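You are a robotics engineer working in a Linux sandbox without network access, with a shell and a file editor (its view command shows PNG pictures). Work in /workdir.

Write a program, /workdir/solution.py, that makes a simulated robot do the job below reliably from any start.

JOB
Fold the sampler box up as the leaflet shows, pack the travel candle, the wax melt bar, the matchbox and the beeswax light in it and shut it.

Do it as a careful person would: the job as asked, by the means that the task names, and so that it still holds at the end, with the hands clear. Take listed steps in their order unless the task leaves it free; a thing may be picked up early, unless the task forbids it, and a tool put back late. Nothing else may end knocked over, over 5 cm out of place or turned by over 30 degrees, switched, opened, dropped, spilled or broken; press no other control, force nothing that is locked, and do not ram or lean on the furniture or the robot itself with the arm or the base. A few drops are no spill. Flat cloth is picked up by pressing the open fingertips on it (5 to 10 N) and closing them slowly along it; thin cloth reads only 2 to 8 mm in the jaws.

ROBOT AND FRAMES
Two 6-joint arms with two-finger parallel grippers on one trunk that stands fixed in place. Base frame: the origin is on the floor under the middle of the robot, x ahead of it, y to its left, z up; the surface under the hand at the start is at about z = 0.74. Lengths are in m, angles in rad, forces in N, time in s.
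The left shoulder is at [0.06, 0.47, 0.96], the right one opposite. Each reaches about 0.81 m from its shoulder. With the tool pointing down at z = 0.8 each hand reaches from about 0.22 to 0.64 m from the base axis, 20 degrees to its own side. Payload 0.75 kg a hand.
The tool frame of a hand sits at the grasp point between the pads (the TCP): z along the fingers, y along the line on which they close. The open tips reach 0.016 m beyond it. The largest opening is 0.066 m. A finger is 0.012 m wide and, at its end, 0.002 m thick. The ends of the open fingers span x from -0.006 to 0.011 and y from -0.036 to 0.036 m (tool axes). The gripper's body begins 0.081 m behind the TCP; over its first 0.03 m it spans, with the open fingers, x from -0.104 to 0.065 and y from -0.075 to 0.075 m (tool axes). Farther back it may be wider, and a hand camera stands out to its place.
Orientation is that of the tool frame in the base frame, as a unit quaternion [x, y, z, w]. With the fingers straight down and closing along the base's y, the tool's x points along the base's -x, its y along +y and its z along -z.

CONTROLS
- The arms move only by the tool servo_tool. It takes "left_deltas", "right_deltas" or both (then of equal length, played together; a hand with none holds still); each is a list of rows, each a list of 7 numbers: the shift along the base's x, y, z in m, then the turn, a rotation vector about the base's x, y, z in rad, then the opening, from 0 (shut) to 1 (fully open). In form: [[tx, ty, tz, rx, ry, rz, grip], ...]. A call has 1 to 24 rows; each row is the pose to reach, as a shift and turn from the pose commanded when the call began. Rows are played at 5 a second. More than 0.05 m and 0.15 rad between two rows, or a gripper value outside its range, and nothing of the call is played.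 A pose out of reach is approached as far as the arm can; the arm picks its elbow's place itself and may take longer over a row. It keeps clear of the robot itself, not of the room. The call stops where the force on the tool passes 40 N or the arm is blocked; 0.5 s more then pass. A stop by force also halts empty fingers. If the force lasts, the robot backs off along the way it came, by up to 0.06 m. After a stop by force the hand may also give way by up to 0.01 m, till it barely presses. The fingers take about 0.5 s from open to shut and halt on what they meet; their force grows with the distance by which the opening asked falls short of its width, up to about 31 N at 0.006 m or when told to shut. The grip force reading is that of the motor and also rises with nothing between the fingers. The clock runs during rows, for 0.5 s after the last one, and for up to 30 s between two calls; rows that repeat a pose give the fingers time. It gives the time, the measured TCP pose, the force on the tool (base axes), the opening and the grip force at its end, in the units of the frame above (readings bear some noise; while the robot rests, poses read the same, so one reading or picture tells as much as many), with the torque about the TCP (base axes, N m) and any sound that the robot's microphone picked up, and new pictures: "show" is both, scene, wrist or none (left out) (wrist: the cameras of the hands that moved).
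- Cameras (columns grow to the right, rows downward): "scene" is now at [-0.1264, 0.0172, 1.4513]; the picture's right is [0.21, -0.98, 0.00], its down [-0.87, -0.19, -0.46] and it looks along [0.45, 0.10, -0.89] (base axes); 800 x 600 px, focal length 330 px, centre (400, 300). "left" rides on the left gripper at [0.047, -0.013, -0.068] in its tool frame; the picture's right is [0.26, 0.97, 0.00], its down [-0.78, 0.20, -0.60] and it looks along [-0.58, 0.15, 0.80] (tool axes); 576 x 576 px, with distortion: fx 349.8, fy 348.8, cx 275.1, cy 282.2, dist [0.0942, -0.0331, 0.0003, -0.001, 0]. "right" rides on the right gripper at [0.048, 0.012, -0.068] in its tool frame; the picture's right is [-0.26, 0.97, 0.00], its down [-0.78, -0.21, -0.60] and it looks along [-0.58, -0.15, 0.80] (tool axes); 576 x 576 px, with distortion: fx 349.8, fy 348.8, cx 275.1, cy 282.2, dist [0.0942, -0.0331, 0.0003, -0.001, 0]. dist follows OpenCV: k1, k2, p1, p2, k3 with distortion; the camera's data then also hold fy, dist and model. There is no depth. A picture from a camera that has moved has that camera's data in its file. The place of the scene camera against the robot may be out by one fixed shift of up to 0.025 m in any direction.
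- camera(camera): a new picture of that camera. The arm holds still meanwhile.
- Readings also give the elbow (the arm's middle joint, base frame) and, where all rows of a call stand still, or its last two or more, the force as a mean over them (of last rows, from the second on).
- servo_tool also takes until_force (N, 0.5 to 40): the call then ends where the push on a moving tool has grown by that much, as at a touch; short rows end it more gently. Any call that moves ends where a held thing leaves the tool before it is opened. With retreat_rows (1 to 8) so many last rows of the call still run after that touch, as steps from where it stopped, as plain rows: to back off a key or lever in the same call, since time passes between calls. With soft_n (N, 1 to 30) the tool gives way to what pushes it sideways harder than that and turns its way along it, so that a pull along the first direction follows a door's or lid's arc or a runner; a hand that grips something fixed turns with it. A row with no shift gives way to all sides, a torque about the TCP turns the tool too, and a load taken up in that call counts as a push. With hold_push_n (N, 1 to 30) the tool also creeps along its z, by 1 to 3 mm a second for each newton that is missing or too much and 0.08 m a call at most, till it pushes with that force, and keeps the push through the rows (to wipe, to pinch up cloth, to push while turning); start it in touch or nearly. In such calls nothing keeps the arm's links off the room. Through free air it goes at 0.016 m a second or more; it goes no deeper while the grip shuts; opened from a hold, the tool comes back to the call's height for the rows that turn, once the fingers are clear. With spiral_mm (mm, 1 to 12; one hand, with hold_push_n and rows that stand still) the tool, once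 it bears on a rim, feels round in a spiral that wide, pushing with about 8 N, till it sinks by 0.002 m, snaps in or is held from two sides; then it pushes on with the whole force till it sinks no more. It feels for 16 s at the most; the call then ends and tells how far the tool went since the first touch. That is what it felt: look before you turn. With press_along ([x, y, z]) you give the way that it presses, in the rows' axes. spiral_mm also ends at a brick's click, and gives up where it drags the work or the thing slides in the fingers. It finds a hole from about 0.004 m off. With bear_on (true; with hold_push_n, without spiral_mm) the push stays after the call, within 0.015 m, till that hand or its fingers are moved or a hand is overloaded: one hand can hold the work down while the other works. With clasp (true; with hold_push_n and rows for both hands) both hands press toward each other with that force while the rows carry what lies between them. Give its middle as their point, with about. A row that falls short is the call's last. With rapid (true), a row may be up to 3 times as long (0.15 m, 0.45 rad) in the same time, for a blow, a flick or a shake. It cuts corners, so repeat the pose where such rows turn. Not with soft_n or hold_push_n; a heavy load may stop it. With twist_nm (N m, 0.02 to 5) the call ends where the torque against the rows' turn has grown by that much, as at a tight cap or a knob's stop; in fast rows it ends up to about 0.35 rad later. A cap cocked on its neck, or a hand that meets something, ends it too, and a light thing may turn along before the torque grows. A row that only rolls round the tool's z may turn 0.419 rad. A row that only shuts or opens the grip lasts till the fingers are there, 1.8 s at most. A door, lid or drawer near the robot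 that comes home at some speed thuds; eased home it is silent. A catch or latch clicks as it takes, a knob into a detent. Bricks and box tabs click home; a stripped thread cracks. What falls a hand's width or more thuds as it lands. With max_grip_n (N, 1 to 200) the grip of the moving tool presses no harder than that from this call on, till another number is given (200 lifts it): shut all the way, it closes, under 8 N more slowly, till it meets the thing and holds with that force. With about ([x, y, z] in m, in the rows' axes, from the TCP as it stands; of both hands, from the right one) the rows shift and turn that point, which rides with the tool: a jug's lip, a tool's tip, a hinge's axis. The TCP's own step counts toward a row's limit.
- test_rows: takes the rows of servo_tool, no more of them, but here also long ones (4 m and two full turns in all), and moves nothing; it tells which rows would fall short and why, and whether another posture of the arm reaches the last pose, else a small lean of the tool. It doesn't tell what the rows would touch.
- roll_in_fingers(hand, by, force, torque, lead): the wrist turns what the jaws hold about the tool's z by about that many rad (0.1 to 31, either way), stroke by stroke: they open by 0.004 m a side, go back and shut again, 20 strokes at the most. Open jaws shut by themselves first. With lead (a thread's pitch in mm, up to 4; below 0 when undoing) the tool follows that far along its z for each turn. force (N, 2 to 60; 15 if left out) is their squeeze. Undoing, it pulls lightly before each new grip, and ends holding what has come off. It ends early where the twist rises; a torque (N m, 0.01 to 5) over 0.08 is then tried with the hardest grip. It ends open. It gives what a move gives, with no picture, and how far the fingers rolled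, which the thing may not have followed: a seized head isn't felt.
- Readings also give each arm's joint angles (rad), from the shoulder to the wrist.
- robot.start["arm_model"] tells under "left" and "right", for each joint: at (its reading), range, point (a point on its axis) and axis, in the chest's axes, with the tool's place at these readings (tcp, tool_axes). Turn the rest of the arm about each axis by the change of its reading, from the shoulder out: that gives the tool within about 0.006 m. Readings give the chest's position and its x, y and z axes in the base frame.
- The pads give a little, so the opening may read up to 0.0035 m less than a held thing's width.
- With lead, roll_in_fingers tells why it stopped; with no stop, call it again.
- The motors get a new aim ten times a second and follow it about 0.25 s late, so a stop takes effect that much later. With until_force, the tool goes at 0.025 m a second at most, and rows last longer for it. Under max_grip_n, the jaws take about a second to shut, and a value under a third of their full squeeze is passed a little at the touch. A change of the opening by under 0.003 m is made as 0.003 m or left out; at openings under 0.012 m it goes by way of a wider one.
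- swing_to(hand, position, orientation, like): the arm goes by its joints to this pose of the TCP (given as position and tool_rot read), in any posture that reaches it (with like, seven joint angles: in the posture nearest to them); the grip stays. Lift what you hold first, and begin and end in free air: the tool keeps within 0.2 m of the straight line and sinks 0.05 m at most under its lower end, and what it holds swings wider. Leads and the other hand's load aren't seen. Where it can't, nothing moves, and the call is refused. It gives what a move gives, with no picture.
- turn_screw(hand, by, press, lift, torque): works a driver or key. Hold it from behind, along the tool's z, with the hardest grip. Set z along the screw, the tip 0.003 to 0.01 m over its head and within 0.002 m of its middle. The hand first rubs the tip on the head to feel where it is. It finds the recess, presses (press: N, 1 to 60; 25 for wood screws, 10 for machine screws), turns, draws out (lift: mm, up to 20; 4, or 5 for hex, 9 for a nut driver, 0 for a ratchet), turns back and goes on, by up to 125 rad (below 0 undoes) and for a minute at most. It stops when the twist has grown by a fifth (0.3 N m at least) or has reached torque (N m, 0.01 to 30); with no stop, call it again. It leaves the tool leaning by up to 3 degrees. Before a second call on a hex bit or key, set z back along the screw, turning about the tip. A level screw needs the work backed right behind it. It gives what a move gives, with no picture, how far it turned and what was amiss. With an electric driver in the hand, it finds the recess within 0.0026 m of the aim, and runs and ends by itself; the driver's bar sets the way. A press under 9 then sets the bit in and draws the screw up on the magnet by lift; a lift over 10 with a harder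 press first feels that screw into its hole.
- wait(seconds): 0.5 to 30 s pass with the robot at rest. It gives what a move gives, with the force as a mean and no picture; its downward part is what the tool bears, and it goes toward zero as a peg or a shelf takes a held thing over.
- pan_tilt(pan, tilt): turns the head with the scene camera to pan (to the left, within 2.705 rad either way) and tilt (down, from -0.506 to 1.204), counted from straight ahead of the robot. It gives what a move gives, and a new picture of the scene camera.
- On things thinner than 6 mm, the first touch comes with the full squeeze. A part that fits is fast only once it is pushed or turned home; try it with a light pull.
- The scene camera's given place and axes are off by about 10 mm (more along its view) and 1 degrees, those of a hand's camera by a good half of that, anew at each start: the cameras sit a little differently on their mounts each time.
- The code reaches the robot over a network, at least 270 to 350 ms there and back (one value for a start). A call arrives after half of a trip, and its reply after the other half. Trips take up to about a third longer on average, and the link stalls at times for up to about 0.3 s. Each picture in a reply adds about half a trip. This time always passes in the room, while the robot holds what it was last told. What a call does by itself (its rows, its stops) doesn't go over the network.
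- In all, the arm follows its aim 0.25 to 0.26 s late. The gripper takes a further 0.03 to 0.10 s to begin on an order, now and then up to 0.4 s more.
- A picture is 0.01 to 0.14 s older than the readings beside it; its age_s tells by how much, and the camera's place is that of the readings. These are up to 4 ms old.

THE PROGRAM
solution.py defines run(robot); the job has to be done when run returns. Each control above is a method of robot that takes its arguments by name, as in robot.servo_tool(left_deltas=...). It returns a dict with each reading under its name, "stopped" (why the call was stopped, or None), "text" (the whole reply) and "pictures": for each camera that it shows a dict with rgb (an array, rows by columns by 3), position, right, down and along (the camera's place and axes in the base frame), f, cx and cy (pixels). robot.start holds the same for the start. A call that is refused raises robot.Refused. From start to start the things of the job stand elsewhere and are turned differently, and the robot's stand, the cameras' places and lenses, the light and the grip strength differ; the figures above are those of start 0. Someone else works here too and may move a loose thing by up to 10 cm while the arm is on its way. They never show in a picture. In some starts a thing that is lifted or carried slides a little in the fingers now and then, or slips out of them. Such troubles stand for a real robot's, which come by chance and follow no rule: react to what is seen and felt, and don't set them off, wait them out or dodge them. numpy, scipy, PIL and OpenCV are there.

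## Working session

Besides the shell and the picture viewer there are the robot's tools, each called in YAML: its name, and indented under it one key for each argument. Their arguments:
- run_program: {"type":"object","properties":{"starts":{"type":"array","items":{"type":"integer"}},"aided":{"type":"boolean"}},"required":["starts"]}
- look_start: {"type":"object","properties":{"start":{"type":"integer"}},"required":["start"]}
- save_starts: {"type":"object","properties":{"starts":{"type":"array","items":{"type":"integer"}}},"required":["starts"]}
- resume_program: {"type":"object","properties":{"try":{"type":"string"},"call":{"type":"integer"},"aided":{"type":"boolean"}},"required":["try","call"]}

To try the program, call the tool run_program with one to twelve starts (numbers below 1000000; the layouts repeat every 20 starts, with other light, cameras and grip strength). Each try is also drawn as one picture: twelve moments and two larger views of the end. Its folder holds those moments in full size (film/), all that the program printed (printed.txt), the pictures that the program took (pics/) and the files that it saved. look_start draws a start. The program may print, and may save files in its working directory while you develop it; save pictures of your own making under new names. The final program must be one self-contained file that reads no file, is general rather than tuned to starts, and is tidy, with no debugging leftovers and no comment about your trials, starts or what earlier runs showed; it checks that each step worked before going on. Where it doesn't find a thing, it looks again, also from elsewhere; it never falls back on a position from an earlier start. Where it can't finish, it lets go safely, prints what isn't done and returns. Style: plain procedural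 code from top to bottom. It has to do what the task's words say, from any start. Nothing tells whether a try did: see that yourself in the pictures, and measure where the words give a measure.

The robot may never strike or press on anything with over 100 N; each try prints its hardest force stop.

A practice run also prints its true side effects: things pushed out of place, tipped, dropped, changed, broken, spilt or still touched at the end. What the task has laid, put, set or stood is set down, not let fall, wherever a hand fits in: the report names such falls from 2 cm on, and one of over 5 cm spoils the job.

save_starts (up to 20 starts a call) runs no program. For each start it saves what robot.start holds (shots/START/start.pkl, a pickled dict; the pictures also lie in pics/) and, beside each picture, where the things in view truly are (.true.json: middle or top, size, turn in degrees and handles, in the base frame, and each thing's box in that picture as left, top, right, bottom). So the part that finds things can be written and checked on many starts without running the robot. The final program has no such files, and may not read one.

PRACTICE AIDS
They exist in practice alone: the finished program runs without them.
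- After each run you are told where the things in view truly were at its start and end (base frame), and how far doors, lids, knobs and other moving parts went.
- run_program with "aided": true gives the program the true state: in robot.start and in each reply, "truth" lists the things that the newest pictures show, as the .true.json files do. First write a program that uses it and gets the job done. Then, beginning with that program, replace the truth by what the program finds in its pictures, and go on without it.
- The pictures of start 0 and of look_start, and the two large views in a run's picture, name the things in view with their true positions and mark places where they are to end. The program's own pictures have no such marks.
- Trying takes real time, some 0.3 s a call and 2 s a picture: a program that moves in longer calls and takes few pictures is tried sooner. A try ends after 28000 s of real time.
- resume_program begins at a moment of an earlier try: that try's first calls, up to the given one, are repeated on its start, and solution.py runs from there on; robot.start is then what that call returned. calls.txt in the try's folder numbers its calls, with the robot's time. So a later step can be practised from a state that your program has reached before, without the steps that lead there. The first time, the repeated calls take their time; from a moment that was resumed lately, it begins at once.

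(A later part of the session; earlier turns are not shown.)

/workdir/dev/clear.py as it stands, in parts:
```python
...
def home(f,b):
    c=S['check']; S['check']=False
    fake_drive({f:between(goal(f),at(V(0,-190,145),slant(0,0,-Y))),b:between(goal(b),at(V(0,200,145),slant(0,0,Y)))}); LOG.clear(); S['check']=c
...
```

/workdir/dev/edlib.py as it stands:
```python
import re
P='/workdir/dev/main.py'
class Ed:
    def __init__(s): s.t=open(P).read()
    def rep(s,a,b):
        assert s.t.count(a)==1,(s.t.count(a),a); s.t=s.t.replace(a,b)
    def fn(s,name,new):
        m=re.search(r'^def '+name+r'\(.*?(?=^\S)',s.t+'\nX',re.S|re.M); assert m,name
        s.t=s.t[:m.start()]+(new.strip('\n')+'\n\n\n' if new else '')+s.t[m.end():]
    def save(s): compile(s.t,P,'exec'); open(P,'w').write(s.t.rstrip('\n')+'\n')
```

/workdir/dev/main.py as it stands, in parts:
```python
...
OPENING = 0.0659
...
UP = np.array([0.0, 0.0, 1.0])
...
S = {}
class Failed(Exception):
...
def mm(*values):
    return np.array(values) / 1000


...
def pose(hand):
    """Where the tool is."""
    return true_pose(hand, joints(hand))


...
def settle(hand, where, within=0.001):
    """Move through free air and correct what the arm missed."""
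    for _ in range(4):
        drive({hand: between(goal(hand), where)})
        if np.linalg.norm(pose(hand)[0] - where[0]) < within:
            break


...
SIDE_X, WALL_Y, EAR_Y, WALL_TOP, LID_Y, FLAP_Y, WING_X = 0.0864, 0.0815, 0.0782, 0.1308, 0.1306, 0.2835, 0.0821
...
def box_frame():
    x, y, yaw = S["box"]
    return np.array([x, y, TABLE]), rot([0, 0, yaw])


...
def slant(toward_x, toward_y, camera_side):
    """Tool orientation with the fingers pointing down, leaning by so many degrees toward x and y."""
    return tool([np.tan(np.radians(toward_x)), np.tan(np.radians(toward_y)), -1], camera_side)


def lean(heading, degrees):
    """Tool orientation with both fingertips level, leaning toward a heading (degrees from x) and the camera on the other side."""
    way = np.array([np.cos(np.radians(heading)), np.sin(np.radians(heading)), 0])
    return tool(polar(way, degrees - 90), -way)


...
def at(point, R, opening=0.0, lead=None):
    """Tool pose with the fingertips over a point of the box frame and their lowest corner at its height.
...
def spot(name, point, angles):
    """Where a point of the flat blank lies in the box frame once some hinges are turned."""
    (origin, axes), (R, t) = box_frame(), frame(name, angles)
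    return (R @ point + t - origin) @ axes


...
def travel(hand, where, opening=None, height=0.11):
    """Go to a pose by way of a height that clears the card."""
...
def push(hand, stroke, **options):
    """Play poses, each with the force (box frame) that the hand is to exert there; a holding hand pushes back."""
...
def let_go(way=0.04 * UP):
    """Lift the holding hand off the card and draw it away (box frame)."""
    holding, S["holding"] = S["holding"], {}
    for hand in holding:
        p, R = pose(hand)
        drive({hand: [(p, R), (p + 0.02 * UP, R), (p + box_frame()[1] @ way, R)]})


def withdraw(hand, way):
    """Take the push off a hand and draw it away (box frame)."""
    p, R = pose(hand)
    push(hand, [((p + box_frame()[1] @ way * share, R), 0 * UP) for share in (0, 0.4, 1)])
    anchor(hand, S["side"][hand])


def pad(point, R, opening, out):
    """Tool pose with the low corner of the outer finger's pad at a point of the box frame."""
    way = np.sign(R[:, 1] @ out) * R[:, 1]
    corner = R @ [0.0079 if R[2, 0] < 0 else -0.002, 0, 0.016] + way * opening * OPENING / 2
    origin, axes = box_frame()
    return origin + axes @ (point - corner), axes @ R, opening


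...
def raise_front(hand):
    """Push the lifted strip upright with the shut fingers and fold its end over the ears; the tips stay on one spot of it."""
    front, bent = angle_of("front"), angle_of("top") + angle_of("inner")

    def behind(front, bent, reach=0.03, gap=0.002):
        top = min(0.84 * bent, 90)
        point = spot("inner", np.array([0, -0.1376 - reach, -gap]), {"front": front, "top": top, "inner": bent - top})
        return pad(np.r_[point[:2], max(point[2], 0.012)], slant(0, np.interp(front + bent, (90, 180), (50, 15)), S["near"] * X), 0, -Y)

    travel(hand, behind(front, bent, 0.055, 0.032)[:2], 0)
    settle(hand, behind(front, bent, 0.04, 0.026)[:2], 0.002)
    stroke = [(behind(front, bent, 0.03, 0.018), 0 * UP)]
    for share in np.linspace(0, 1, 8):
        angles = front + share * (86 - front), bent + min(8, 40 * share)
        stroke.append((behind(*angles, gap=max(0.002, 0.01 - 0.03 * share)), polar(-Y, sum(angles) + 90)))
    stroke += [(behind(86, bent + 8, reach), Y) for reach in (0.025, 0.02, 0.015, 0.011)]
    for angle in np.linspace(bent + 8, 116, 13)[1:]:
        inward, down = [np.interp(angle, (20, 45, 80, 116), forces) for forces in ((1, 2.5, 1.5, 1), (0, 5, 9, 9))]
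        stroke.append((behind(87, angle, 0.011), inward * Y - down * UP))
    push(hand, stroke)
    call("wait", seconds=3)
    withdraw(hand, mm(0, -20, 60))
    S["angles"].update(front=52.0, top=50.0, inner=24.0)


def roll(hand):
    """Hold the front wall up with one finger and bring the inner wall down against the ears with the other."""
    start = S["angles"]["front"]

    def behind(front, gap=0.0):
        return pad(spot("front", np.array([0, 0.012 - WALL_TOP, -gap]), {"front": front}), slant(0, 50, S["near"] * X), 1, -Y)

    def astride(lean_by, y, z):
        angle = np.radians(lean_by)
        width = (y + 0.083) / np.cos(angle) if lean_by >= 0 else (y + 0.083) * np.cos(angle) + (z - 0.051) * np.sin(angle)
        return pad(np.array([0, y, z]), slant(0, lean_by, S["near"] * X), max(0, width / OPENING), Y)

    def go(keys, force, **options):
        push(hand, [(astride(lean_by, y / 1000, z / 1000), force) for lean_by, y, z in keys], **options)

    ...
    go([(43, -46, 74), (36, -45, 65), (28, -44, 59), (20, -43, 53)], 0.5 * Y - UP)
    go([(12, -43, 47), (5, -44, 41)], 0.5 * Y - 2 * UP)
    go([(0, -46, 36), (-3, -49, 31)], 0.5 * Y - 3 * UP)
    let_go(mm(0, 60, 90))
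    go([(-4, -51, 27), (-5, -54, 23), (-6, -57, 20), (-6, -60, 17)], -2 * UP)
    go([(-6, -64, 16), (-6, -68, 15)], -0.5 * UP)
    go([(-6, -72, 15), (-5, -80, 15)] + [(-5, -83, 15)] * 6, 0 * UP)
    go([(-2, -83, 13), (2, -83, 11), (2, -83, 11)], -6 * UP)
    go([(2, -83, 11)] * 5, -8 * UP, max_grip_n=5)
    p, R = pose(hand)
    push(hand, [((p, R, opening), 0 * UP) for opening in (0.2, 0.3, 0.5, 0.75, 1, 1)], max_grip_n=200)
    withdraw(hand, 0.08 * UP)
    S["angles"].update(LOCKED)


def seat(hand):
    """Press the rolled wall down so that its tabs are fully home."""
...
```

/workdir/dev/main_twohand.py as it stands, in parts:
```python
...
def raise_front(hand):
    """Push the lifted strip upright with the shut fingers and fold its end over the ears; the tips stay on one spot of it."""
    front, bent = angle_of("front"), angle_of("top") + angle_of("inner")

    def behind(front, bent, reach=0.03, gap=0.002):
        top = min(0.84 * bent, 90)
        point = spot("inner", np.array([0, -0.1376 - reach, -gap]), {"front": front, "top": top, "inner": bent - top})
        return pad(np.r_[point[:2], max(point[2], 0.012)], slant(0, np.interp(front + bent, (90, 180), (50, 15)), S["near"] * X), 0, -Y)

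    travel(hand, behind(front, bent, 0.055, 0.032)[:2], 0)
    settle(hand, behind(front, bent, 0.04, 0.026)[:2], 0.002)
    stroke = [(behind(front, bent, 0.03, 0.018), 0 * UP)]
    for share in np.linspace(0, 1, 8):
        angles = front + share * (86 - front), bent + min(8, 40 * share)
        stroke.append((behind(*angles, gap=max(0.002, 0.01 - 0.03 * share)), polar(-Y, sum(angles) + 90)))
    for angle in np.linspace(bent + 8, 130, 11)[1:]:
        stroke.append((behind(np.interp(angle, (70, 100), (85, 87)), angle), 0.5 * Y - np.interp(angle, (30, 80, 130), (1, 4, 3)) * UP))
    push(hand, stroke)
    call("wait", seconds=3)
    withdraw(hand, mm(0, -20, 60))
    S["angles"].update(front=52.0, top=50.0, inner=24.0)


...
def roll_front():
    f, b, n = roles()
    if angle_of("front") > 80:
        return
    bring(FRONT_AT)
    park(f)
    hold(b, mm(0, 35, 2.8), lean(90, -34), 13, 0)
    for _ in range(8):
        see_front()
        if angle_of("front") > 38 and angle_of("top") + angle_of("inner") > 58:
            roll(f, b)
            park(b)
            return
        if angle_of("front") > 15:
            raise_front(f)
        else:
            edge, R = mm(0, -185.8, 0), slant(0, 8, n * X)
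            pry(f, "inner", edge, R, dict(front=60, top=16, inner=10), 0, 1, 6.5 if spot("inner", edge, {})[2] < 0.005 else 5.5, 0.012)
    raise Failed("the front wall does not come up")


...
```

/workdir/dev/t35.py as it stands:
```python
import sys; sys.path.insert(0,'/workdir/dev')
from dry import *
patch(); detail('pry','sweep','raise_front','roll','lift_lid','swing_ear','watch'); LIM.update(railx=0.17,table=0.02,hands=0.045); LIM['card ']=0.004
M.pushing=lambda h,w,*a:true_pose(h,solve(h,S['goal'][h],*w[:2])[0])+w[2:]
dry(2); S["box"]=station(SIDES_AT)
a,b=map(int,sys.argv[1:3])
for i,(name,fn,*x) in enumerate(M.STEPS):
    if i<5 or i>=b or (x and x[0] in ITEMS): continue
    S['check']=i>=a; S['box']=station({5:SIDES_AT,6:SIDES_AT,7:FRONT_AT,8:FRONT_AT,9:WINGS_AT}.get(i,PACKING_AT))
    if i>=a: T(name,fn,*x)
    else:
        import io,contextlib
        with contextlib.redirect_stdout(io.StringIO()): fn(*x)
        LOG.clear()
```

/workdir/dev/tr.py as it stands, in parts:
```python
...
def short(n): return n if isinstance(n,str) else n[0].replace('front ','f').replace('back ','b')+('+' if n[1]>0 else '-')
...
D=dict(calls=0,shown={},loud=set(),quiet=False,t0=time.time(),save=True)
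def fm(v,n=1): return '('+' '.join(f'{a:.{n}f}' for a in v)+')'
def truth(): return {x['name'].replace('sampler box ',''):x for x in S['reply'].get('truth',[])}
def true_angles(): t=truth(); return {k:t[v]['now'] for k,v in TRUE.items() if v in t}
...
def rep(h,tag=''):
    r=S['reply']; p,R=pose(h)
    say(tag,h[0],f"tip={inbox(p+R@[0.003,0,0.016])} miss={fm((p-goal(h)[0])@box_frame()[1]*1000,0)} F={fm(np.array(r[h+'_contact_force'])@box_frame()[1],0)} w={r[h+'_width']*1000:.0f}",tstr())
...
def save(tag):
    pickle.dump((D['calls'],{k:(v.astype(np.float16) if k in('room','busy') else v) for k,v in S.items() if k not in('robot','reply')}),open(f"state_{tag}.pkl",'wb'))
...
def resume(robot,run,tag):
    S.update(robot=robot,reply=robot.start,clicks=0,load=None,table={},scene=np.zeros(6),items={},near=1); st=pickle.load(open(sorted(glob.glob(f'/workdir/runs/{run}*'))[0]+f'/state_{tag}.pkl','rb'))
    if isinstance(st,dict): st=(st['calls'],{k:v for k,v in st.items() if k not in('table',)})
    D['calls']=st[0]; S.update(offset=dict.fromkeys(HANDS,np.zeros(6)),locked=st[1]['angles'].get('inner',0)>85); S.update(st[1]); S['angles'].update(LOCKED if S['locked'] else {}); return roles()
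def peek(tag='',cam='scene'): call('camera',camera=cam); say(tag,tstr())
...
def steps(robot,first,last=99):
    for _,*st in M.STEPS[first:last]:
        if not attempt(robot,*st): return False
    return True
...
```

```bash
cd /workdir/dev; cat > ed2.py <<'EOF'
from edlib import *
e=Ed()
e.rep('''    stroke += [(behind(86, bent + 8, reach), Y) for reach in (0.025, 0.02, 0.015, 0.011)]
    for angle in np.linspace(bent + 8, 116, 13)[1:]:
        inward, down = [np.interp(angle, (20, 45, 80, 116), forces) for forces in ((1, 2.5, 1.5, 1), (0, 5, 9, 9))]
        stroke.append((behind(87, angle, 0.011), inward * Y - down * UP))
''','''    for angle in np.linspace(bent + 8, 130, 11)[1:]:
        stroke.append((behind(np.interp(angle, (70, 100), (85, 87)), angle), 0.5 * Y - np.interp(angle, (30, 80, 130), (1, 4, 3)) * UP))
''')
e.rep('''def roll(hand):
    """Hold the front wall up with one finger and bring the inner wall down against the ears with the other."""
    start = S["angles"]["front"]

    def behind(front, gap=0.0):
        return pad(spot("front", np.array([0, 0.012 - WALL_TOP, -gap]), {"front": front}), slant(0, 50, S["near"] * X), 1, -Y)
''','''def roll(hand, helper):
    """Hold the front wall up with one finger and bring the inner wall down against the ears with the other.

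    Where the tabs do not click under the pinching fingers, the other hand presses the wall down beside them."""
    start, n = S["angles"]["front"], S["near"]

    def behind(front, gap=0.0):
        return pad(spot("front", np.array([-0.022 * n, 0.012 - WALL_TOP, -gap]), {"front": front}), slant(0, 50, n * X), 1, -Y)
''')
e.rep('''        return pad(np.array([0, y, z]), slant(0, lean_by, S["near"] * X), max(0, width / OPENING), Y)''','''        return pad(np.array([-0.022 * n, y, z]), slant(0, lean_by, n * X), max(0, width / OPENING), Y)''')
e.rep('''    p, R = pose(hand)
    push(hand, [((p, R, opening), 0 * UP) for opening in (0.2, 0.3, 0.5, 0.75, 1, 1)], max_grip_n=200)
''','''    p, R = pose(hand)
    origin, axes = box_frame()
    S["box"] = S["box"] + axes[:, 1] * ((p - origin) @ axes[:, 1] + EAR_Y)
    if not S["clicks"]:
        aside = at(mm(80 * n, 10, 80), slant(-28 * n, -8, Y))
        travel(helper, aside, 0, 0.08)
        seat(helper, 70 * n, slant(-28 * n, -8, Y), 0.08)
        travel(helper, aside, 0, 0.08)
    push(hand, [((p, R, opening), 0 * UP) for opening in (0.2, 0.3, 0.5, 0.75, 1, 1)], max_grip_n=200)
''')
e.fn('seat','''def seat(hand, x, R, height=0.11):
    """Press the rolled wall down so that its tabs are fully home."""
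    travel(hand, at(mm(x, -76, 70), R), 0, height)
    settle(hand, at(mm(x, -76, 60), R))
    push(hand, [(at(mm(x, -76, 52), R), -force * UP) for force in (0, 4, 8, 12, 12, 12)])
    withdraw(hand, 0.03 * UP)
''')
e.rep("        seat(f)\n","        seat(f, 0, slant(0, 0, -Y))\n")
e.rep("roll(f)\n","roll(f, b)\n")
e.save()
EOF
python ed2.py; grep -n -A3 -B3 "^def roll(" main.py; python t35.py 8 9;  cat > ../solution.py <<'EOF'
import sys; sys.path.insert(0,'/workdir/dev')
from tr import *
@guarded
def run(robot):
    f,b,n=resume(robot,'097_start12','262'); D.update(loud={'seat','go','raise_front'},chunk=4,force=34,camera='scene',quiet=True); M.TRIES=1
    print(steps(robot,8,9)); peek(); print(true_angles())
EOF
```

```text
1112-    S["angles"].update(front=52.0, top=50.0, inner=24.0)
1113-
1114-
1115:def roll(hand, helper):
1116-    """Hold the front wall up with one finger and bring the inner wall down against the ears with the other.
1117-
1118-    Where the tabs do not click under the pinching fingers, the other hand presses the wall down beside them."""
   raise_front l  | table l=19(rail 1/2 settle:1102)
   roll l right | hands=22(rail/cam 2/3 push:1130) plimt l=7(j1 push:1130)
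rolling the front wall | 
```

resume_program:
  try: "097_start12"
  call: 262
  aided: true

```text
start 12: the program ran to its end; ended at 755 s after 91 calls; force stops 0; side effects: none; picture: runs/105_start12/film.png
truly, at the start (base frame, m): sampler box middle [0.407, 0.041, 0.741], turned -4.0 degrees; travel candle middle [0.35, -0.4, 0.75], turned -133.0 degrees; sampler box inside top [0.407, 0.042, 0.743], turned -4.0 degrees; wax melt bar middle [0.498, -0.362, 0.749], turned 61.0 degrees; matchbox middle [0.311, -0.269, 0.748], turned -139.0 degrees; beeswax light middle [0.536, 0.482, 0.749], turned 92.0 degrees; sampler box left side middle [0.296, 0.049, 0.741], turned to 0.0 degrees (shut 90.0, open 0.0); sampler box left back ear middle [0.304, 0.154, 0.741], turned to 0.0 degrees (shut 90.0, open 0.0); sampler box back wall middle [0.415, 0.147, 0.741], turned to -0.0 degrees (shut 90.0, open 0.0); sampler box left front ear middle [0.289, -0.059, 0.741], turned to -0.0 degrees (shut 90.0, open 0.0); sampler box front wall middle [0.399, -0.065, 0.741], turned to -0.0 degrees (shut 90.0, open 0.0); sampler box left lid wing middle [0.321, 0.258, 0.741], turned to 0.0 degrees (shut 90.0, open 0.0); sampler box lid middle [0.422, 0.247, 0.741], turned to 0.0 degrees (shut 90.0, open 0.0); sampler box right side middle [0.518, 0.033, 0.741], turned to 0.0 degrees (shut 90.0, open 0.0); sampler box right back ear middle [0.525, 0.138, 0.741], turned to 0.0 degrees (shut 90.0, open 0.0); sampler box wall top middle [0.397, -0.093, 0.741], turned to -0.0 degrees (shut 90.0, open 0.0)
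truly, at the end (base frame, m): sampler box middle [0.411, 0.013, 0.742], turned 0.0 degrees; travel candle middle [0.35, -0.4, 0.75], turned -133.0 degrees; sampler box inside top [0.411, 0.014, 0.743], turned 0.0 degrees; wax melt bar middle [0.498, -0.362, 0.749], turned 61.0 degrees; matchbox middle [0.434, -0.45, 0.748], turned -177.0 degrees; beeswax light middle [0.536, 0.482, 0.749], turned 92.0 degrees; sampler box left front ear middle [0.351, -0.069, 0.768], turned to 83.5 degrees (shut 90.0, open 0.0); sampler box inner wall middle [0.411, -0.077, 0.796], turned to 70.3 degrees (shut 90.0, open 0.0); sampler box left side middle [0.322, 0.013, 0.766], turned to 85.0 degrees (shut 90.0, open 0.0); sampler box wall top middle [0.41, -0.099, 0.784], turned to 36.8 degrees (shut 90.0, open 0.0); sampler box front wall middle [0.41, -0.084, 0.761], turned to 52.0 degrees (shut 90.0, open 0.0); sampler box lid flap middle [0.411, 0.316, 0.742], turned to 0.3 degrees (shut 90.0, open 0.0); sampler box lid middle [0.411, 0.22, 0.741], turned to 0.0 degrees (shut 90.0, open 0.0); sampler box left lid wing middle [0.31, 0.223, 0.742], turned to 0.3 degrees (shut 90.0, open 0.0); sampler box right lid wing middle [0.512, 0.223, 0.742], turned to 0.4 degrees (shut 90.0, open 0.0); sampler box left back ear middle [0.349, 0.096, 0.768], turned to 79.8 degrees (shut 90.0, open 0.0)
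truly, parts that move: sampler box left side turns from 90 (shut) to 0 (open) degrees: 0 at the start, 0 to 88.2 on the way, 85 at the end; sampler box left back ear turns from 90 (shut) to 0 (open) degrees: 0 at the start, 0 to 80.7 on the way, 79.8 at the end; sampler box back wall turns from 90 (shut) to 0 (open) degrees: -0 at the start, -1.4 to 0.5 on the way, -0 at the end; sampler box left front ear turns from 90 (shut) to 0 (open) degrees: -0 at the start, -0 to 97.9 on the way, 83.5 at the end; sampler box front wall turns from 90 (shut) to 0 (open) degrees: -0 at the start, -0.1 to 91.3 on the way, 52 at the end; sampler box left lid wing turns from 90 (shut) to 0 (open) degrees: 0 at the start, 0 to 0.3 on the way, 0.3 at the end; sampler box lid turns from 90 (shut) to 0 (open) degrees: 0 at the start, -0.5 to 0 on the way, 0 at the end; sampler box right side turns from 90 (shut) to 0 (open) degrees: 0 at the start, 0 to 88.2 on the way, 84 at the end
lock front: the front wall has sprung open
False
{'front': 52.0, 'top': 36.8, 'inner': 70.3, 'lid': 0.0, 'flap': 0.3, ('wing', 1): 0.4, ('side', -1): 85.0, ('front ear', -1): 83.5, ('back ear', -1): 79.8, ('wing', -1): 0.3}
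```

```bash
cd /workdir; cat runs/105_start12/trace.txt | cut -c1-220
```

```text
#262 == lock_front t=580 real=2
#275 look r 0.88 r=(-0 0 -0) d=(1 -1 -0) front=0/0 top=0/-0 inner=0 T:side+=84 fear+=87 bear+=87 side-=85 fear-=82 bear-=81 box=(411 19 0 0) 
#284 look r 0.89 r=(-0 -0 0) d=(1 -2 1) front=0/0 top=3/5 inner=0/-1  
#291 look r 0.87 r=(-0 -0 0) d=(1 -1 2) front=27/27 top=1/11 inner=13/2 T:side-=83 box=(410 22 0 0) 
#295 raise_front r tip=(-7 -134 67) miss=(-1 -1 -2) F=(1 -2 -4) w=0 T:front=47 top=14
#297 raise_front r tip=(-6 -89 86) miss=(1 -1 -1) F=(-5 -6 2) w=0 T:front=78 top=17 inner=4 side-=82 fear-=87
#299 raise_front r tip=(-4 -63 77) miss=(3 -1 4) F=(-6 -8 6) w=0 T:front=91 top=30 inner=11 fear+=96 fear-=94
#301 raise_front r tip=(-4 -50 57) miss=(4 -0 10) F=(-7 -12 10) w=0 T:top=52 inner=40 fear+=100 fear-=98
#303 raise_front r tip=(-4 -49 39) miss=(4 4 9) F=(2 4 8) w=0 T:front=88 top=50 inner=78 fear+=91 side-=85 fear-=91
#307 look r 0.93 r=(-0 -1 0) d=(-1 -0 -4) front=48/50 top=44/26 inner=30/45 T:fear+=88 fear-=83 
#312 go r tip=(16 -63 45) miss=(1 -1 1) F=(-7 -7 2) w=42 T:front=90 top=35 inner=57 fear+=93 side-=83 fear-=93
#314 go r tip=(16 -63 40) miss=(2 -0 4) F=(-7 -10 4) w=39 T:top=42 inner=68
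#316 go r tip=(17 -65 37) miss=(3 1 10) F=(-9 -12 9) w=35 T:top=40 inner=83
#319 go r tip=(18 -69 32) miss=(2 5 17) F=(2 4 4) w=22 T:front=89 top=42 inner=99 fear+=90 side-=85 fear-=90 box=(411 25 0 0)
#320 STOP stopped in row 1 (right hand): the held thing left the tool; the comma
#321 STOP stopped in row 3 (right hand): the held thing left the tool; the comma
#322 STOP stopped in row 1 (right hand): the held thing left the tool; the comma
#324 go r tip=(20 -74 28) miss=(3 4 13) F=(-4 -4 -0) w=17 T:top=46 inner=115 side+=87 side-=87 box=(412 23 1 0) tilt=1
#326 go r tip=(20 -78 27) miss=(3 6 12) F=(7 11 4) w=9 T:front=91 top=56 inner=122
#328 go r tip=(20 -80 26) miss=(3 4 11) F=(2 3 1) w=8 T:top=58
#330 go r tip=(20 -81 26) miss=(6 6 25) F=(4 4 14) w=8 T: box=(412 21 4 0) tilt=2
#332 go r tip=(17 -86 4) miss=(5 3 7) F=(4 5 9) w=9 T:top=60 inner=119 box=(411 15 2 0) tilt=1
#334 go r tip=(17 -87 3) miss=(4 3 6) F=(3 4 9) w=9 T: box=(411 14 2 0) tilt=1
#343 seat l tip=(-70 -75 54) miss=(12 -9 29) F=(8 -12 19) w=0 T:top=62 inner=117
#345 seat l tip=(-71 -74 53) miss=(12 -9 29) F=(7 -9 20) w=0 T:top=65 inner=115
#352 look r 0.93 r=(-0 1 -1) d=(0 3 1) front=47/52 top=65/37 inner=44/70 T:side+=84 side-=85 fear-=84  !fear-=90/84
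#352 lock front: the front wall has sprung open
#353  
#353 saved z
```

```bash
cd /workdir/dev; cat > ed2.py <<'EOF'
from edlib import *
e=Ed()
e.rep('''    if not S["clicks"]:
        aside = at(mm(80 * n, 10, 80), slant(-28 * n, -8, Y))
        travel(helper, aside, 0, 0.08)
        seat(helper, 70 * n, slant(-28 * n, -8, Y), 0.08)
        travel(helper, aside, 0, 0.08)
''','''    for force in (5, 7):
        if not S["clicks"]:
            S["holding"] = {hand: ((p, R), 7)}
            square_side(helper, -n, 20, lean(90, -40), force)
            travel(helper, at(mm(100 * n, 30, 85), lean(90, -40)), 0, 0.085)
            square_side(helper, n, -40, slant(-28 * n, -8, Y), force)
            S["holding"] = {}
            seat(helper, 70 * n, slant(-28 * n, -8, Y), 0.07, 2 * force + 2)
            travel(helper, at(mm(100 * n, 30, 85), lean(90, -40)), 0, 0.085)
''')
e.rep('''def roll(hand, helper):
''','''def square_side(hand, s, y, R, force):
    """Push a side upright, so that its ear comes down and makes room for the rolled wall."""
    travel(hand, at(mm(108 * s, y, 40), R), 0, 0.085)
    push(hand, [(at(mm(x * s, y, 40), R, 0, -s * X), -share * force * s * X)
                for x, share in ((100, 0), (94, 0), (88, 0.3), (88, 0.6), (88, 1), (88, 1), (88, 1), (88, 0.5), (92, 0))])
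    withdraw(hand, mm(20 * s, 0, 10))


def roll(hand, helper):
''')
e.rep("def seat(hand, x, R, height=0.11):","def seat(hand, x, R, height=0.11, force=12):")
e.rep("-force * UP) for force in (0, 4, 8, 12, 12, 12)])","-share * force * UP) for share in (0, 0.3, 0.6, 1, 1, 1, 1, 1)])")
e.rep("    go([(2, -83, 11)] * 5, -8 * UP, max_grip_n=5)","    go([(2, -83, 11)] * 5, -8 * UP, max_grip_n=5)")
e.save()
EOF
python ed2.py; python t35.py 8 9;  cat > ../solution.py <<'EOF'
import sys; sys.path.insert(0,'/workdir/dev')
from tr import *
import tr
old=tr.tstr
def tstr():
    A=true_angles(); b=truth().get('sampler box')
    return ' '.join(f'{short(k)}={A[k]:.1f}' for k in ('front','top','inner',('side',1),('side',-1)) if k in A)+(f" box={fm(np.r_[np.array(b['centre'])*1000-[0,0,741],b['yaw']],0)}" if b else '')
tr.tstr=tstr
@guarded
def run(robot):
    f,b,n=resume(robot,'097_start12','262'); D.update(loud={'seat','square_side'},chunk=5,force=34,camera='scene',quiet=True); M.TRIES=1
    print(steps(robot,8,9)); peek(); print(true_angles())
EOF
```

```text
   raise_front l  | table l=19(rail 1/2 settle:1102)
   roll l right | hands=6(forearm/d405 3/29 travel:1163) plimt l=7(j1 push:1138)
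rolling the front wall | 
```

```bash
cd /workdir/dev; cat > ed2.py <<'EOF'
from edlib import *
e=Ed()
e.rep('''            travel(helper, at(mm(100 * n, 30, 85), lean(90, -40)), 0, 0.085)
            square_side(helper, n, -40, slant(-28 * n, -8, Y), force)''','''            travel(helper, at(mm(100 * n, 40, 70), lean(90, -40)), 0, 0.08)
            square_side(helper, n, -30, slant(-28 * n, -8, Y), force)''')
e.rep('''            travel(helper, at(mm(100 * n, 30, 85), lean(90, -40)), 0, 0.085)
''','''            travel(helper, at(mm(100 * n, 40, 70), slant(-28 * n, -20, Y)), 0, 0.08)
''')
e.rep("travel(hand, at(mm(108 * s, y, 40), R), 0, 0.085)","travel(hand, at(mm(108 * s, y, 40), R), 0, 0.08)")
e.save()
EOF
python ed2.py; python t35.py 8 9; sed -n 1155,1168p main.py
```

```text
   raise_front l  | table l=19(rail 1/2 settle:1102)
   roll l right | hands=22(rail/cam 2/3 push:1138) plimt l=7(j1 push:1138)
rolling the front wall | 
    for force in (5, 7):
        if not S["clicks"]:
            S["holding"] = {hand: ((p, R), 7)}
            square_side(helper, -n, 20, lean(90, -40), force)
            travel(helper, at(mm(100 * n, 40, 70), lean(90, -40)), 0, 0.08)
            square_side(helper, n, -30, slant(-28 * n, -8, Y), force)
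            S["holding"] = {}
            seat(helper, 70 * n, slant(-28 * n, -8, Y), 0.07, 2 * force + 2)
            travel(helper, at(mm(100 * n, 40, 70), slant(-28 * n, -20, Y)), 0, 0.08)
    push(hand, [((p, R, opening), 0 * UP) for opening in (0.2, 0.3, 0.5, 0.75, 1, 1)], max_grip_n=200)
    withdraw(hand, 0.08 * UP)
    S["angles"].update(LOCKED)
```

resume_program:
  try: "097_start12"
  call: 262
  aided: true

```text
start 12: the program ran to its end; ended at 777 s after 98 calls; force stops 0; side effects: sampler is still touched; sampler front is still touched; sampler inner is still touched; sampler left side is still touched; picture: runs/106_start12/film.png
truly, at the start (base frame, m): sampler box middle [0.407, 0.041, 0.741], turned -4.0 degrees; travel candle middle [0.35, -0.4, 0.75], turned -133.0 degrees; sampler box inside top [0.407, 0.042, 0.743], turned -4.0 degrees; wax melt bar middle [0.498, -0.362, 0.749], turned 61.0 degrees; matchbox middle [0.311, -0.269, 0.748], turned -139.0 degrees; beeswax light middle [0.536, 0.482, 0.749], turned 92.0 degrees; sampler box left side middle [0.296, 0.049, 0.741], turned to 0.0 degrees (shut 90.0, open 0.0); sampler box left back ear middle [0.304, 0.154, 0.741], turned to 0.0 degrees (shut 90.0, open 0.0); sampler box back wall middle [0.415, 0.147, 0.741], turned to -0.0 degrees (shut 90.0, open 0.0); sampler box left front ear middle [0.289, -0.059, 0.741], turned to -0.0 degrees (shut 90.0, open 0.0); sampler box front wall middle [0.399, -0.065, 0.741], turned to -0.0 degrees (shut 90.0, open 0.0); sampler box left lid wing middle [0.321, 0.258, 0.741], turned to 0.0 degrees (shut 90.0, open 0.0); sampler box lid middle [0.422, 0.247, 0.741], turned to 0.0 degrees (shut 90.0, open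 0.0); sampler box right side middle [0.518, 0.033, 0.741], turned to 0.0 degrees (shut 90.0, open 0.0); sampler box right back ear middle [0.525, 0.138, 0.741], turned to 0.0 degrees (shut 90.0, open 0.0); sampler box wall top middle [0.397, -0.093, 0.741], turned to -0.0 degrees (shut 90.0, open 0.0)
truly, at the end (base frame, m): sampler box middle [0.414, -0.007, 0.742], turned 14.0 degrees; travel candle middle [0.35, -0.4, 0.75], turned -133.0 degrees; sampler box inside top [0.414, -0.006, 0.744], turned 14.0 degrees; wax melt bar middle [0.498, -0.362, 0.749], turned 61.0 degrees; matchbox middle [0.434, -0.45, 0.748], turned -177.0 degrees; beeswax light middle [0.536, 0.482, 0.749], turned 92.0 degrees; sampler box front wall middle [0.434, -0.087, 0.766], turned to 90.5 degrees (shut 90.0, open 0.0); sampler box inner wall middle [0.433, -0.081, 0.77], turned to 119.1 degrees (shut 90.0, open 0.0); sampler box wall top middle [0.433, -0.084, 0.792], turned to 60.2 degrees (shut 90.0, open 0.0); sampler box left side middle [0.331, -0.028, 0.767], turned to 91.5 degrees (shut 90.0, open 0.0); sampler box left front ear middle [0.379, -0.097, 0.765], turned to 90.0 degrees (shut 90.0, open 0.0); sampler box right side middle [0.499, 0.014, 0.767], turned to 88.1 degrees (shut 90.0, open 0.0); sampler box back wall middle [0.389, 0.096, 0.743], turned to -0.6 degrees (shut 90.0, open 0.0); sampler box left lid wing middle [0.266, 0.172, 0.742], turned to 0.3 degrees (shut 90.0, open 0.0); sampler box lid middle [0.364, 0.194, 0.742], turned to -0.2 degrees (shut 90.0, open 0.0); sampler box right lid wing middle [0.461, 0.221, 0.742], turned to 0.4 degrees (shut 90.0, open 0.0)
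truly, parts that move: sampler box left side turns from 90 (shut) to 0 (open) degrees: 0 at the start, 0 to 91.9 on the way, 91.5 at the end; sampler box left back ear turns from 90 (shut) to 0 (open) degrees: 0 at the start, 0 to 80.7 on the way, 80.2 at the end; sampler box back wall turns from 90 (shut) to 0 (open) degrees: -0 at the start, -2.4 to 0.2 on the way, -0.6 at the end; sampler box left front ear turns from 90 (shut) to 0 (open) degrees: -0 at the start, -0 to 92.5 on the way, 90 at the end; sampler box front wall turns from 90 (shut) to 0 (open) degrees: -0 at the start, -0.1 to 90.6 on the way, 90.5 at the end; sampler box left lid wing turns from 90 (shut) to 0 (open) degrees: 0 at the start, 0 to 0.3 on the way, 0.3 at the end; sampler box lid turns from 90 (shut) to 0 (open) degrees: 0 at the start, -1.3 to 0 on the way, -0.2 at the end; sampler box right side turns from 90 (shut) to 0 (open) degrees: 0 at the start, 0 to 88.3 on the way, 88.1 at the end
lock front: the move was stopped: stopped in row 2 (left hand): the arm was blocked; the commanded pose is now the measured one
False
{'front': 90.5, 'top': 60.3, 'inner': 119.1, 'back': -0.6, 'lid': -0.2, ('side', 1): 88.1, ('front ear', 1): 90.0, ('side', -1): 91.5, ('front ear', -1): 90.0, ('wing', -1): 0.3}
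```

```bash
cd /workdir; cat runs/106_start12/trace.txt | cut -c1-220
```

```text
#262 == lock_front t=580 real=2
#275 look r 0.89 r=(-0 0 -0) d=(1 -1 -0) front=0/0 top=0/-0 inner=0 front=0.0 top=-0.2 side+=84.0 side-=85.1 box=(412 19 0 0) 
#282 look r 0.87 r=(-0 -0 0) d=(1 -1 1) front=1/0 top=4/6 inner=3/1 front=0.0 top=6.2 inner=1.1 side+=84.0 side-=85.1 box=(411 20 0 0) 
#292 look r 0.89 r=(-0 0 0) d=(0 -0 2) front=26/27 top=12/9 inner=2/4 front=26.6 top=9.0 inner=3.5 side+=84.0 side-=83.3 box=(411 20 0 0) 
#299 look r 0.94 r=(-1 -0 0) d=(-0 2 -0) front=49/48 top=18/24 inner=54/49 front=48.2 top=23.8 inner=49.4 side+=84.1 side-=84.7 box=(411 20 0 0) 
#307 STOP stopped in row 3 (right hand): the held thing left the tool; the comma
#311 STOP stopped in row 1 (right hand): the held thing left the tool; the comma
#318 square_side l tip=(92 18 46) miss=(19 13 6) F=(13 3 5) w=0 front=90.5 top=60.3 inner=119.1 side+=88.1 side-=87.9 box=(410 11 0 1)
#320 square_side l tip=(93 16 44) miss=(-1 -0 1) F=(-8 5 2) w=0 front=90.5 top=60.4 inner=119.0 side+=88.2 side-=87.9 box=(410 11 0 1)
#326 square_side l tip=(-90 -37 42) miss=(-21 -9 -4) F=(-15 10 3) w=0 front=90.5 top=60.5 inner=119.0 side+=88.2 side-=88.4 box=(411 11 1 1)
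#328 square_side l tip=(-90 -36 42) miss=(4 -1 0) F=(8 -11 -6) w=0 front=90.5 top=60.5 inner=119.0 side+=88.2 side-=89.4 box=(410 12 0 1)
#336 seat l tip=(-77 -70 47) miss=(6 -5 22) F=(-14 -2 4) w=0 front=90.5 top=60.1 inner=119.1 side+=88.1 side-=91.9 box=(412 -1 8 13)
#338 seat l tip=(-76 -69 46) miss=(6 -4 22) F=(-14 -1 4) w=0 front=90.5 top=60.1 inner=119.1 side+=88.1 side-=91.9 box=(413 -1 7 13)
#345 square_side l tip=(-74 -69 46) miss=(-148 -85 12) F=(-2 10 0) w=0 front=90.5 top=60.1 inner=119.3 side+=88.1 side-=91.8 box=(416 -2 7 12)
#347 square_side l tip=(-73 -70 47) miss=(-175 -100 8) F=(-14 -1 -3) w=0 front=90.5 top=60.2 inner=119.0 side+=88.1 side-=91.9 box=(416 -3 7 13)
#354 square_side l tip=(-71 -69 51) miss=(-9 -44 3) F=(-12 1 -7) w=0 front=90.5 top=59.9 inner=119.0 side+=88.1 side-=91.9 box=(418 -3 11 12)
#356 square_side l tip=(-75 -64 45) miss=(20 -29 4) F=(9 -10 -8) w=0 front=90.5 top=60.0 inner=119.1 side+=88.1 side-=91.8 box=(417 -1 4 10)
#359 STOP stopped in row 2 (left hand): the arm was blocked; the commanded pose 
#359 lock front: the move was stopped: stopped in row 2 (left hand): the arm was blocked; the commanded pose is now the measured one
#360  front=90.5 top=60.3 inner=119.1 side+=88.1 side-=91.5 box=(414 -7 1 14)
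#360 saved z
```

```bash
cd /workdir/dev; cat > ed2.py <<'EOF'
from edlib import *
e=Ed()
e.rep("for force in (5, 7):","for force in (9, 11):")
e.rep("S[\"holding\"] = {hand: ((p, R), 7)}","S[\"holding\"] = {hand: ((p, R), 10)}")
e.rep("square_side(helper, -n, 20, lean(90, -40), force)","square_side(helper, -n, 12, lean(90, -42), force)")
e.rep("seat(helper, 70 * n, slant(-28 * n, -8, Y), 0.07, 2 * force + 2)","seat(helper, 70 * n, slant(-28 * n, -8, Y), 0.085, force + 4)")
e.rep("(88, 1), (88, 1), (88, 1), (88, 0.5), (92, 0))","(88, 1), (88, 1), (88, 1), (88, 1), (88, 0.5), (92, 0))")
e.save()
EOF
python ed2.py; python t35.py 8 9; sed -i 's/chunk=5/chunk=8/' ../solution.py
```

```text
   raise_front l  | table l=19(rail 1/2 settle:1102)
   roll l right | hands=22(rail/cam 2/3 push:1138) pitch r=14(travel:1117) plimt l=7(j1 push:1138)
rolling the front wall | 
```

resume_program:
  try: "097_start12"
  call: 262
  aided: true

```text
start 12: the program ran to its end; ended at 818 s after 105 calls; force stops 0; side effects: none; picture: runs/107_start12/film.png
truly, at the start (base frame, m): sampler box middle [0.407, 0.041, 0.741], turned -4.0 degrees; travel candle middle [0.35, -0.4, 0.75], turned -133.0 degrees; sampler box inside top [0.407, 0.042, 0.743], turned -4.0 degrees; wax melt bar middle [0.498, -0.362, 0.749], turned 61.0 degrees; matchbox middle [0.311, -0.269, 0.748], turned -139.0 degrees; beeswax light middle [0.536, 0.482, 0.749], turned 92.0 degrees; sampler box left side middle [0.296, 0.049, 0.741], turned to 0.0 degrees (shut 90.0, open 0.0); sampler box left back ear middle [0.304, 0.154, 0.741], turned to 0.0 degrees (shut 90.0, open 0.0); sampler box back wall middle [0.415, 0.147, 0.741], turned to -0.0 degrees (shut 90.0,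 open 0.0); sampler box left front ear middle [0.289, -0.059, 0.741], turned to -0.0 degrees (shut 90.0, open 0.0); sampler box front wall middle [0.399, -0.065, 0.741], turned to -0.0 degrees (shut 90.0, open 0.0); sampler box left lid wing middle [0.321, 0.258, 0.741], turned to 0.0 degrees (shut 90.0, open 0.0); sampler box lid middle [0.422, 0.247, 0.741], turned to 0.0 degrees (shut 90.0, open 0.0); sampler box right side middle [0.518, 0.033, 0.741], turned to 0.0 degrees (shut 90.0, open 0.0); sampler box right back ear middle [0.525, 0.138, 0.741], turned to 0.0 degrees (shut 90.0, open 0.0); sampler box wall top middle [0.397, -0.093, 0.741], turned to -0.0 degrees (shut 90.0, open 0.0)
truly, at the end (base frame, m): sampler box middle [0.364, 0.021, 0.742], turned -1.0 degrees; travel candle middle [0.35, -0.4, 0.75], turned -133.0 degrees; sampler box inside top [0.364, 0.022, 0.743], turned -1.0 degrees; wax melt bar middle [0.498, -0.362, 0.749], turned 61.0 degrees; matchbox middle [0.434, -0.45, 0.748], turned -177.0 degrees; beeswax light middle [0.536, 0.482, 0.749], turned 92.0 degrees; sampler box inner wall middle [0.362, -0.069, 0.796], turned to 70.5 degrees (shut 90.0, open 0.0); sampler box wall top middle [0.362, -0.091, 0.784], turned to 34.1 degrees (shut 90.0, open 0.0); sampler box left front ear middle [0.303, -0.06, 0.769], turned to 83.3 degrees (shut 90.0, open 0.0); sampler box front wall middle [0.362, -0.076, 0.761], turned to 51.9 degrees (shut 90.0, open 0.0); sampler box left side middle [0.275, 0.022, 0.766], turned to 84.8 degrees (shut 90.0, open 0.0); sampler box lid middle [0.367, 0.228, 0.741], turned to 0.0 degrees (shut 90.0, open 0.0); sampler box right lid wing middle [0.468, 0.23, 0.742], turned to 1.3 degrees (shut 90.0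, open 0.0); sampler box lid flap middle [0.368, 0.324, 0.742], turned to 0.7 degrees (shut 90.0, open 0.0); sampler box right side middle [0.453, 0.019, 0.766], turned to 84.0 degrees (shut 90.0, open 0.0); sampler box left back ear middle [0.303, 0.105, 0.768], turned to 79.8 degrees (shut 90.0, open 0.0)
truly, parts that move: sampler box left side turns from 90 (shut) to 0 (open) degrees: 0 at the start, 0 to 91.9 on the way, 84.8 at the end; sampler box left back ear turns from 90 (shut) to 0 (open) degrees: 0 at the start, 0 to 80.7 on the way, 79.8 at the end; sampler box back wall turns from 90 (shut) to 0 (open) degrees: -0 at the start, -2 to 0.4 on the way, -0 at the end; sampler box left front ear turns from 90 (shut) to 0 (open) degrees: -0 at the start, -0 to 92.8 on the way, 83.3 at the end; sampler box front wall turns from 90 (shut) to 0 (open) degrees: -0 at the start, -0.1 to 90.7 on the way, 51.9 at the end; sampler box left lid wing turns from 90 (shut) to 0 (open) degrees: 0 at the start, 0 to 0.5 on the way, 0.4 at the end; sampler box lid turns from 90 (shut) to 0 (open) degrees: 0 at the start, -0.9 to 0.8 on the way, 0 at the end; sampler box right side turns from 90 (shut) to 0 (open) degrees: 0 at the start, 0 to 91.8 on the way, 84 at the end
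lock front: the box has moved
False
{'front': 51.9, 'top': 34.1, 'inner': 70.5, 'lid': 0.0, 'flap': 0.7, ('side', 1): 84.0, ('wing', 1): 1.3, ('side', -1): 84.8, ('front ear', -1): 83.3, ('back ear', -1): 79.8}
```

```bash
cd /workdir; cat runs/107_start12/trace.txt | cut -c1-220
```

```text
#262 == lock_front t=580 real=2
#275 look r 0.87 r=(-0 1 -0) d=(1 -1 -0) front=0/0 top=0/-0 inner=0 front=0.1 top=-0.2 side+=84.0 side-=85.1 box=(411 19 0 0) 
#282 look r 0.87 r=(-0 -0 0) d=(1 -1 1) front=0/-0 top=2/6 inner=3/-0 front=-0.0 top=5.7 inner=-0.2 side+=84.0 side-=85.1 box=(411 21 0 0) 
#292 look r 0.89 r=(-0 0 0) d=(-0 -1 2) front=26/28 top=13/9 inner=1/2 front=27.7 top=8.9 inner=2.5 side+=84.0 side-=83.2 box=(411 21 0 0) 
#299 look r 0.91 r=(-1 -0 0) d=(-1 2 -0) front=48/48 top=22/23 inner=50/49 front=48.2 top=23.3 inner=49.1 side+=84.1 side-=84.6 box=(410 21 0 0) 
#308 STOP stopped in row 1 (right hand): the held thing left the tool; the comma
#309 STOP stopped in row 3 (right hand): the held thing left the tool; the comma
#316 square_side l tip=(90 10 45) miss=(30 20 9) F=(16 5 9) w=0 front=90.5 top=60.6 inner=118.8 side+=91.7 side-=87.9 box=(409 12 0 1)
#318 square_side l tip=(96 9 44) miss=(2 1 1) F=(-8 5 1) w=0 front=90.5 top=60.6 inner=118.8 side+=91.8 side-=88.0 box=(408 12 0 1)
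#324 square_side l tip=(-85 -36 46) miss=(-32 -14 -4) F=(-20 8 -6) w=0 front=90.5 top=60.5 inner=118.8 side+=91.3 side-=91.9 box=(414 13 4 -1)
#326 square_side l tip=(-87 -35 43) miss=(7 0 2) F=(9 -9 -4) w=0 front=90.5 top=60.4 inner=119.1 side+=91.3 side-=91.8 box=(412 13 1 0)
#333 STOP stopped in row 8 (right hand): the held thing left the tool; the comma
#335 seat l tip=(-79 -69 43) miss=(5 -5 21) F=(-4 9 19) w=0 front=90.5 top=59.4 inner=119.2 side+=91.1 side-=91.8 box=(411 -3 1 14)
#341 square_side l tip=(64 -4 33) miss=(13 10 -2) F=(14 -3 6) w=0 front=90.5 top=57.7 inner=119.7 side+=88.5 side-=87.8 box=(373 3 1 0)
#343 square_side l tip=(96 9 42) miss=(2 1 -1) F=(-8 5 2) w=0 front=90.5 top=57.7 inner=119.6 side+=88.4 side-=87.8 box=(372 5 0 0)
#349 square_side l tip=(-42 -19 56) miss=(1 -1 3) F=(-0 1 -4) w=0 front=90.5 top=58.5 inner=119.7 side+=88.2 side-=87.9 box=(351 26 1 -3)
#351 square_side l tip=(-93 -34 43) miss=(1 1 1) F=(3 -7 -3) w=0 front=90.5 top=58.7 inner=119.5 side+=88.2 side-=87.9 box=(355 23 0 -3)
#359 seat l tip=(-76 -78 50) miss=(9 -15 33) F=(6 -12 22) w=0 front=90.5 top=58.9 inner=119.4 side+=88.1 side-=87.9 box=(358 22 0 -3)
#366 look r 0.95 r=(-0 -0 1) d=(41 -9 0) front=47/52 top=36/34 inner=74/70 front=51.9 top=34.1 inner=70.5 side+=84.0 side-=84.8 box=(364 21 1 -1)  !fear-=90/83
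#366 lock front: the box has moved
#367  front=51.9 top=34.1 inner=70.5 side+=84.0 side-=84.8 box=(364 21 1 -1)
#367 saved z
```

```bash
cd /workdir; ls; ls dev; wc -l dev/main.py; cat solution.py
```

```text
dev
pics
runs
shots
solution.py
start0
__pycache__
act.py
act_old.py
cal_093_start0.pkl
cal_093_start1.pkl
cal_093_start18.pkl
cal_096_start1.pkl
cal_096_start12.pkl
cal_096_start18.pkl
cal_096_start4.pkl
cal_096_start7.pkl
cal_096_start9.pkl
clear.py
common.py
core.py
dbg.py
dry.py
e2.py
e3.py
e4.py
e5.py
e6.py
ed1.py
ed2.py
edlib.py
ex.py
find.py
items.py
kin.py
last.sh
lg.py
main.py
main_twohand.py
main_v1.py
main_v2.py
main_v3.py
main_v4.py
main_v5.py
mont.py
mot.py
old
old2
ov.py
ref.pkl
t1.py
t10.py
t11.py
t12.py
t13.py
t14.py
t15.py
t16.py
t17.py
t18.py
t19.py
t2.py
t20.py
t21.py
t22.py
t23.py
t24.py
t25.py
t26.py
t27.py
t28.py
t29.py
t3.py
t30.py
t31.py
t32.py
t33.py
t34.py
t35.py
t36.py
t37.py
t38.py
t39.py
t4.py
t40.py
t41.py
t42.py
t43.py
t44.py
t45.py
t46.py
t47.py
t48.py
t49.py
t5.py
t50.py
t51.py
t6.py
t7.py
t8.py
t9.py
tr.py
vis.py
1847 dev/main.py
import sys; sys.path.insert(0,'/workdir/dev')
from tr import *
import tr
old=tr.tstr
def tstr():
    A=true_angles(); b=truth().get('sampler box')
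    return ' '.join(f'{short(k)}={A[k]:.1f}' for k in ('front','top','inner',('side',1),('side',-1)) if k in A)+(f" box={fm(np.r_[np.array(b['centre'])*1000-[0,0,741],b['yaw']],0)}" if b else '')
tr.tstr=tstr
@guarded
def run(robot):
    f,b,n=resume(robot,'097_start12','262'); D.update(loud={'seat','square_side'},chunk=8,force=34,camera='scene',quiet=True); M.TRIES=1
    print(steps(robot,8,9)); peek(); print(true_angles())
```

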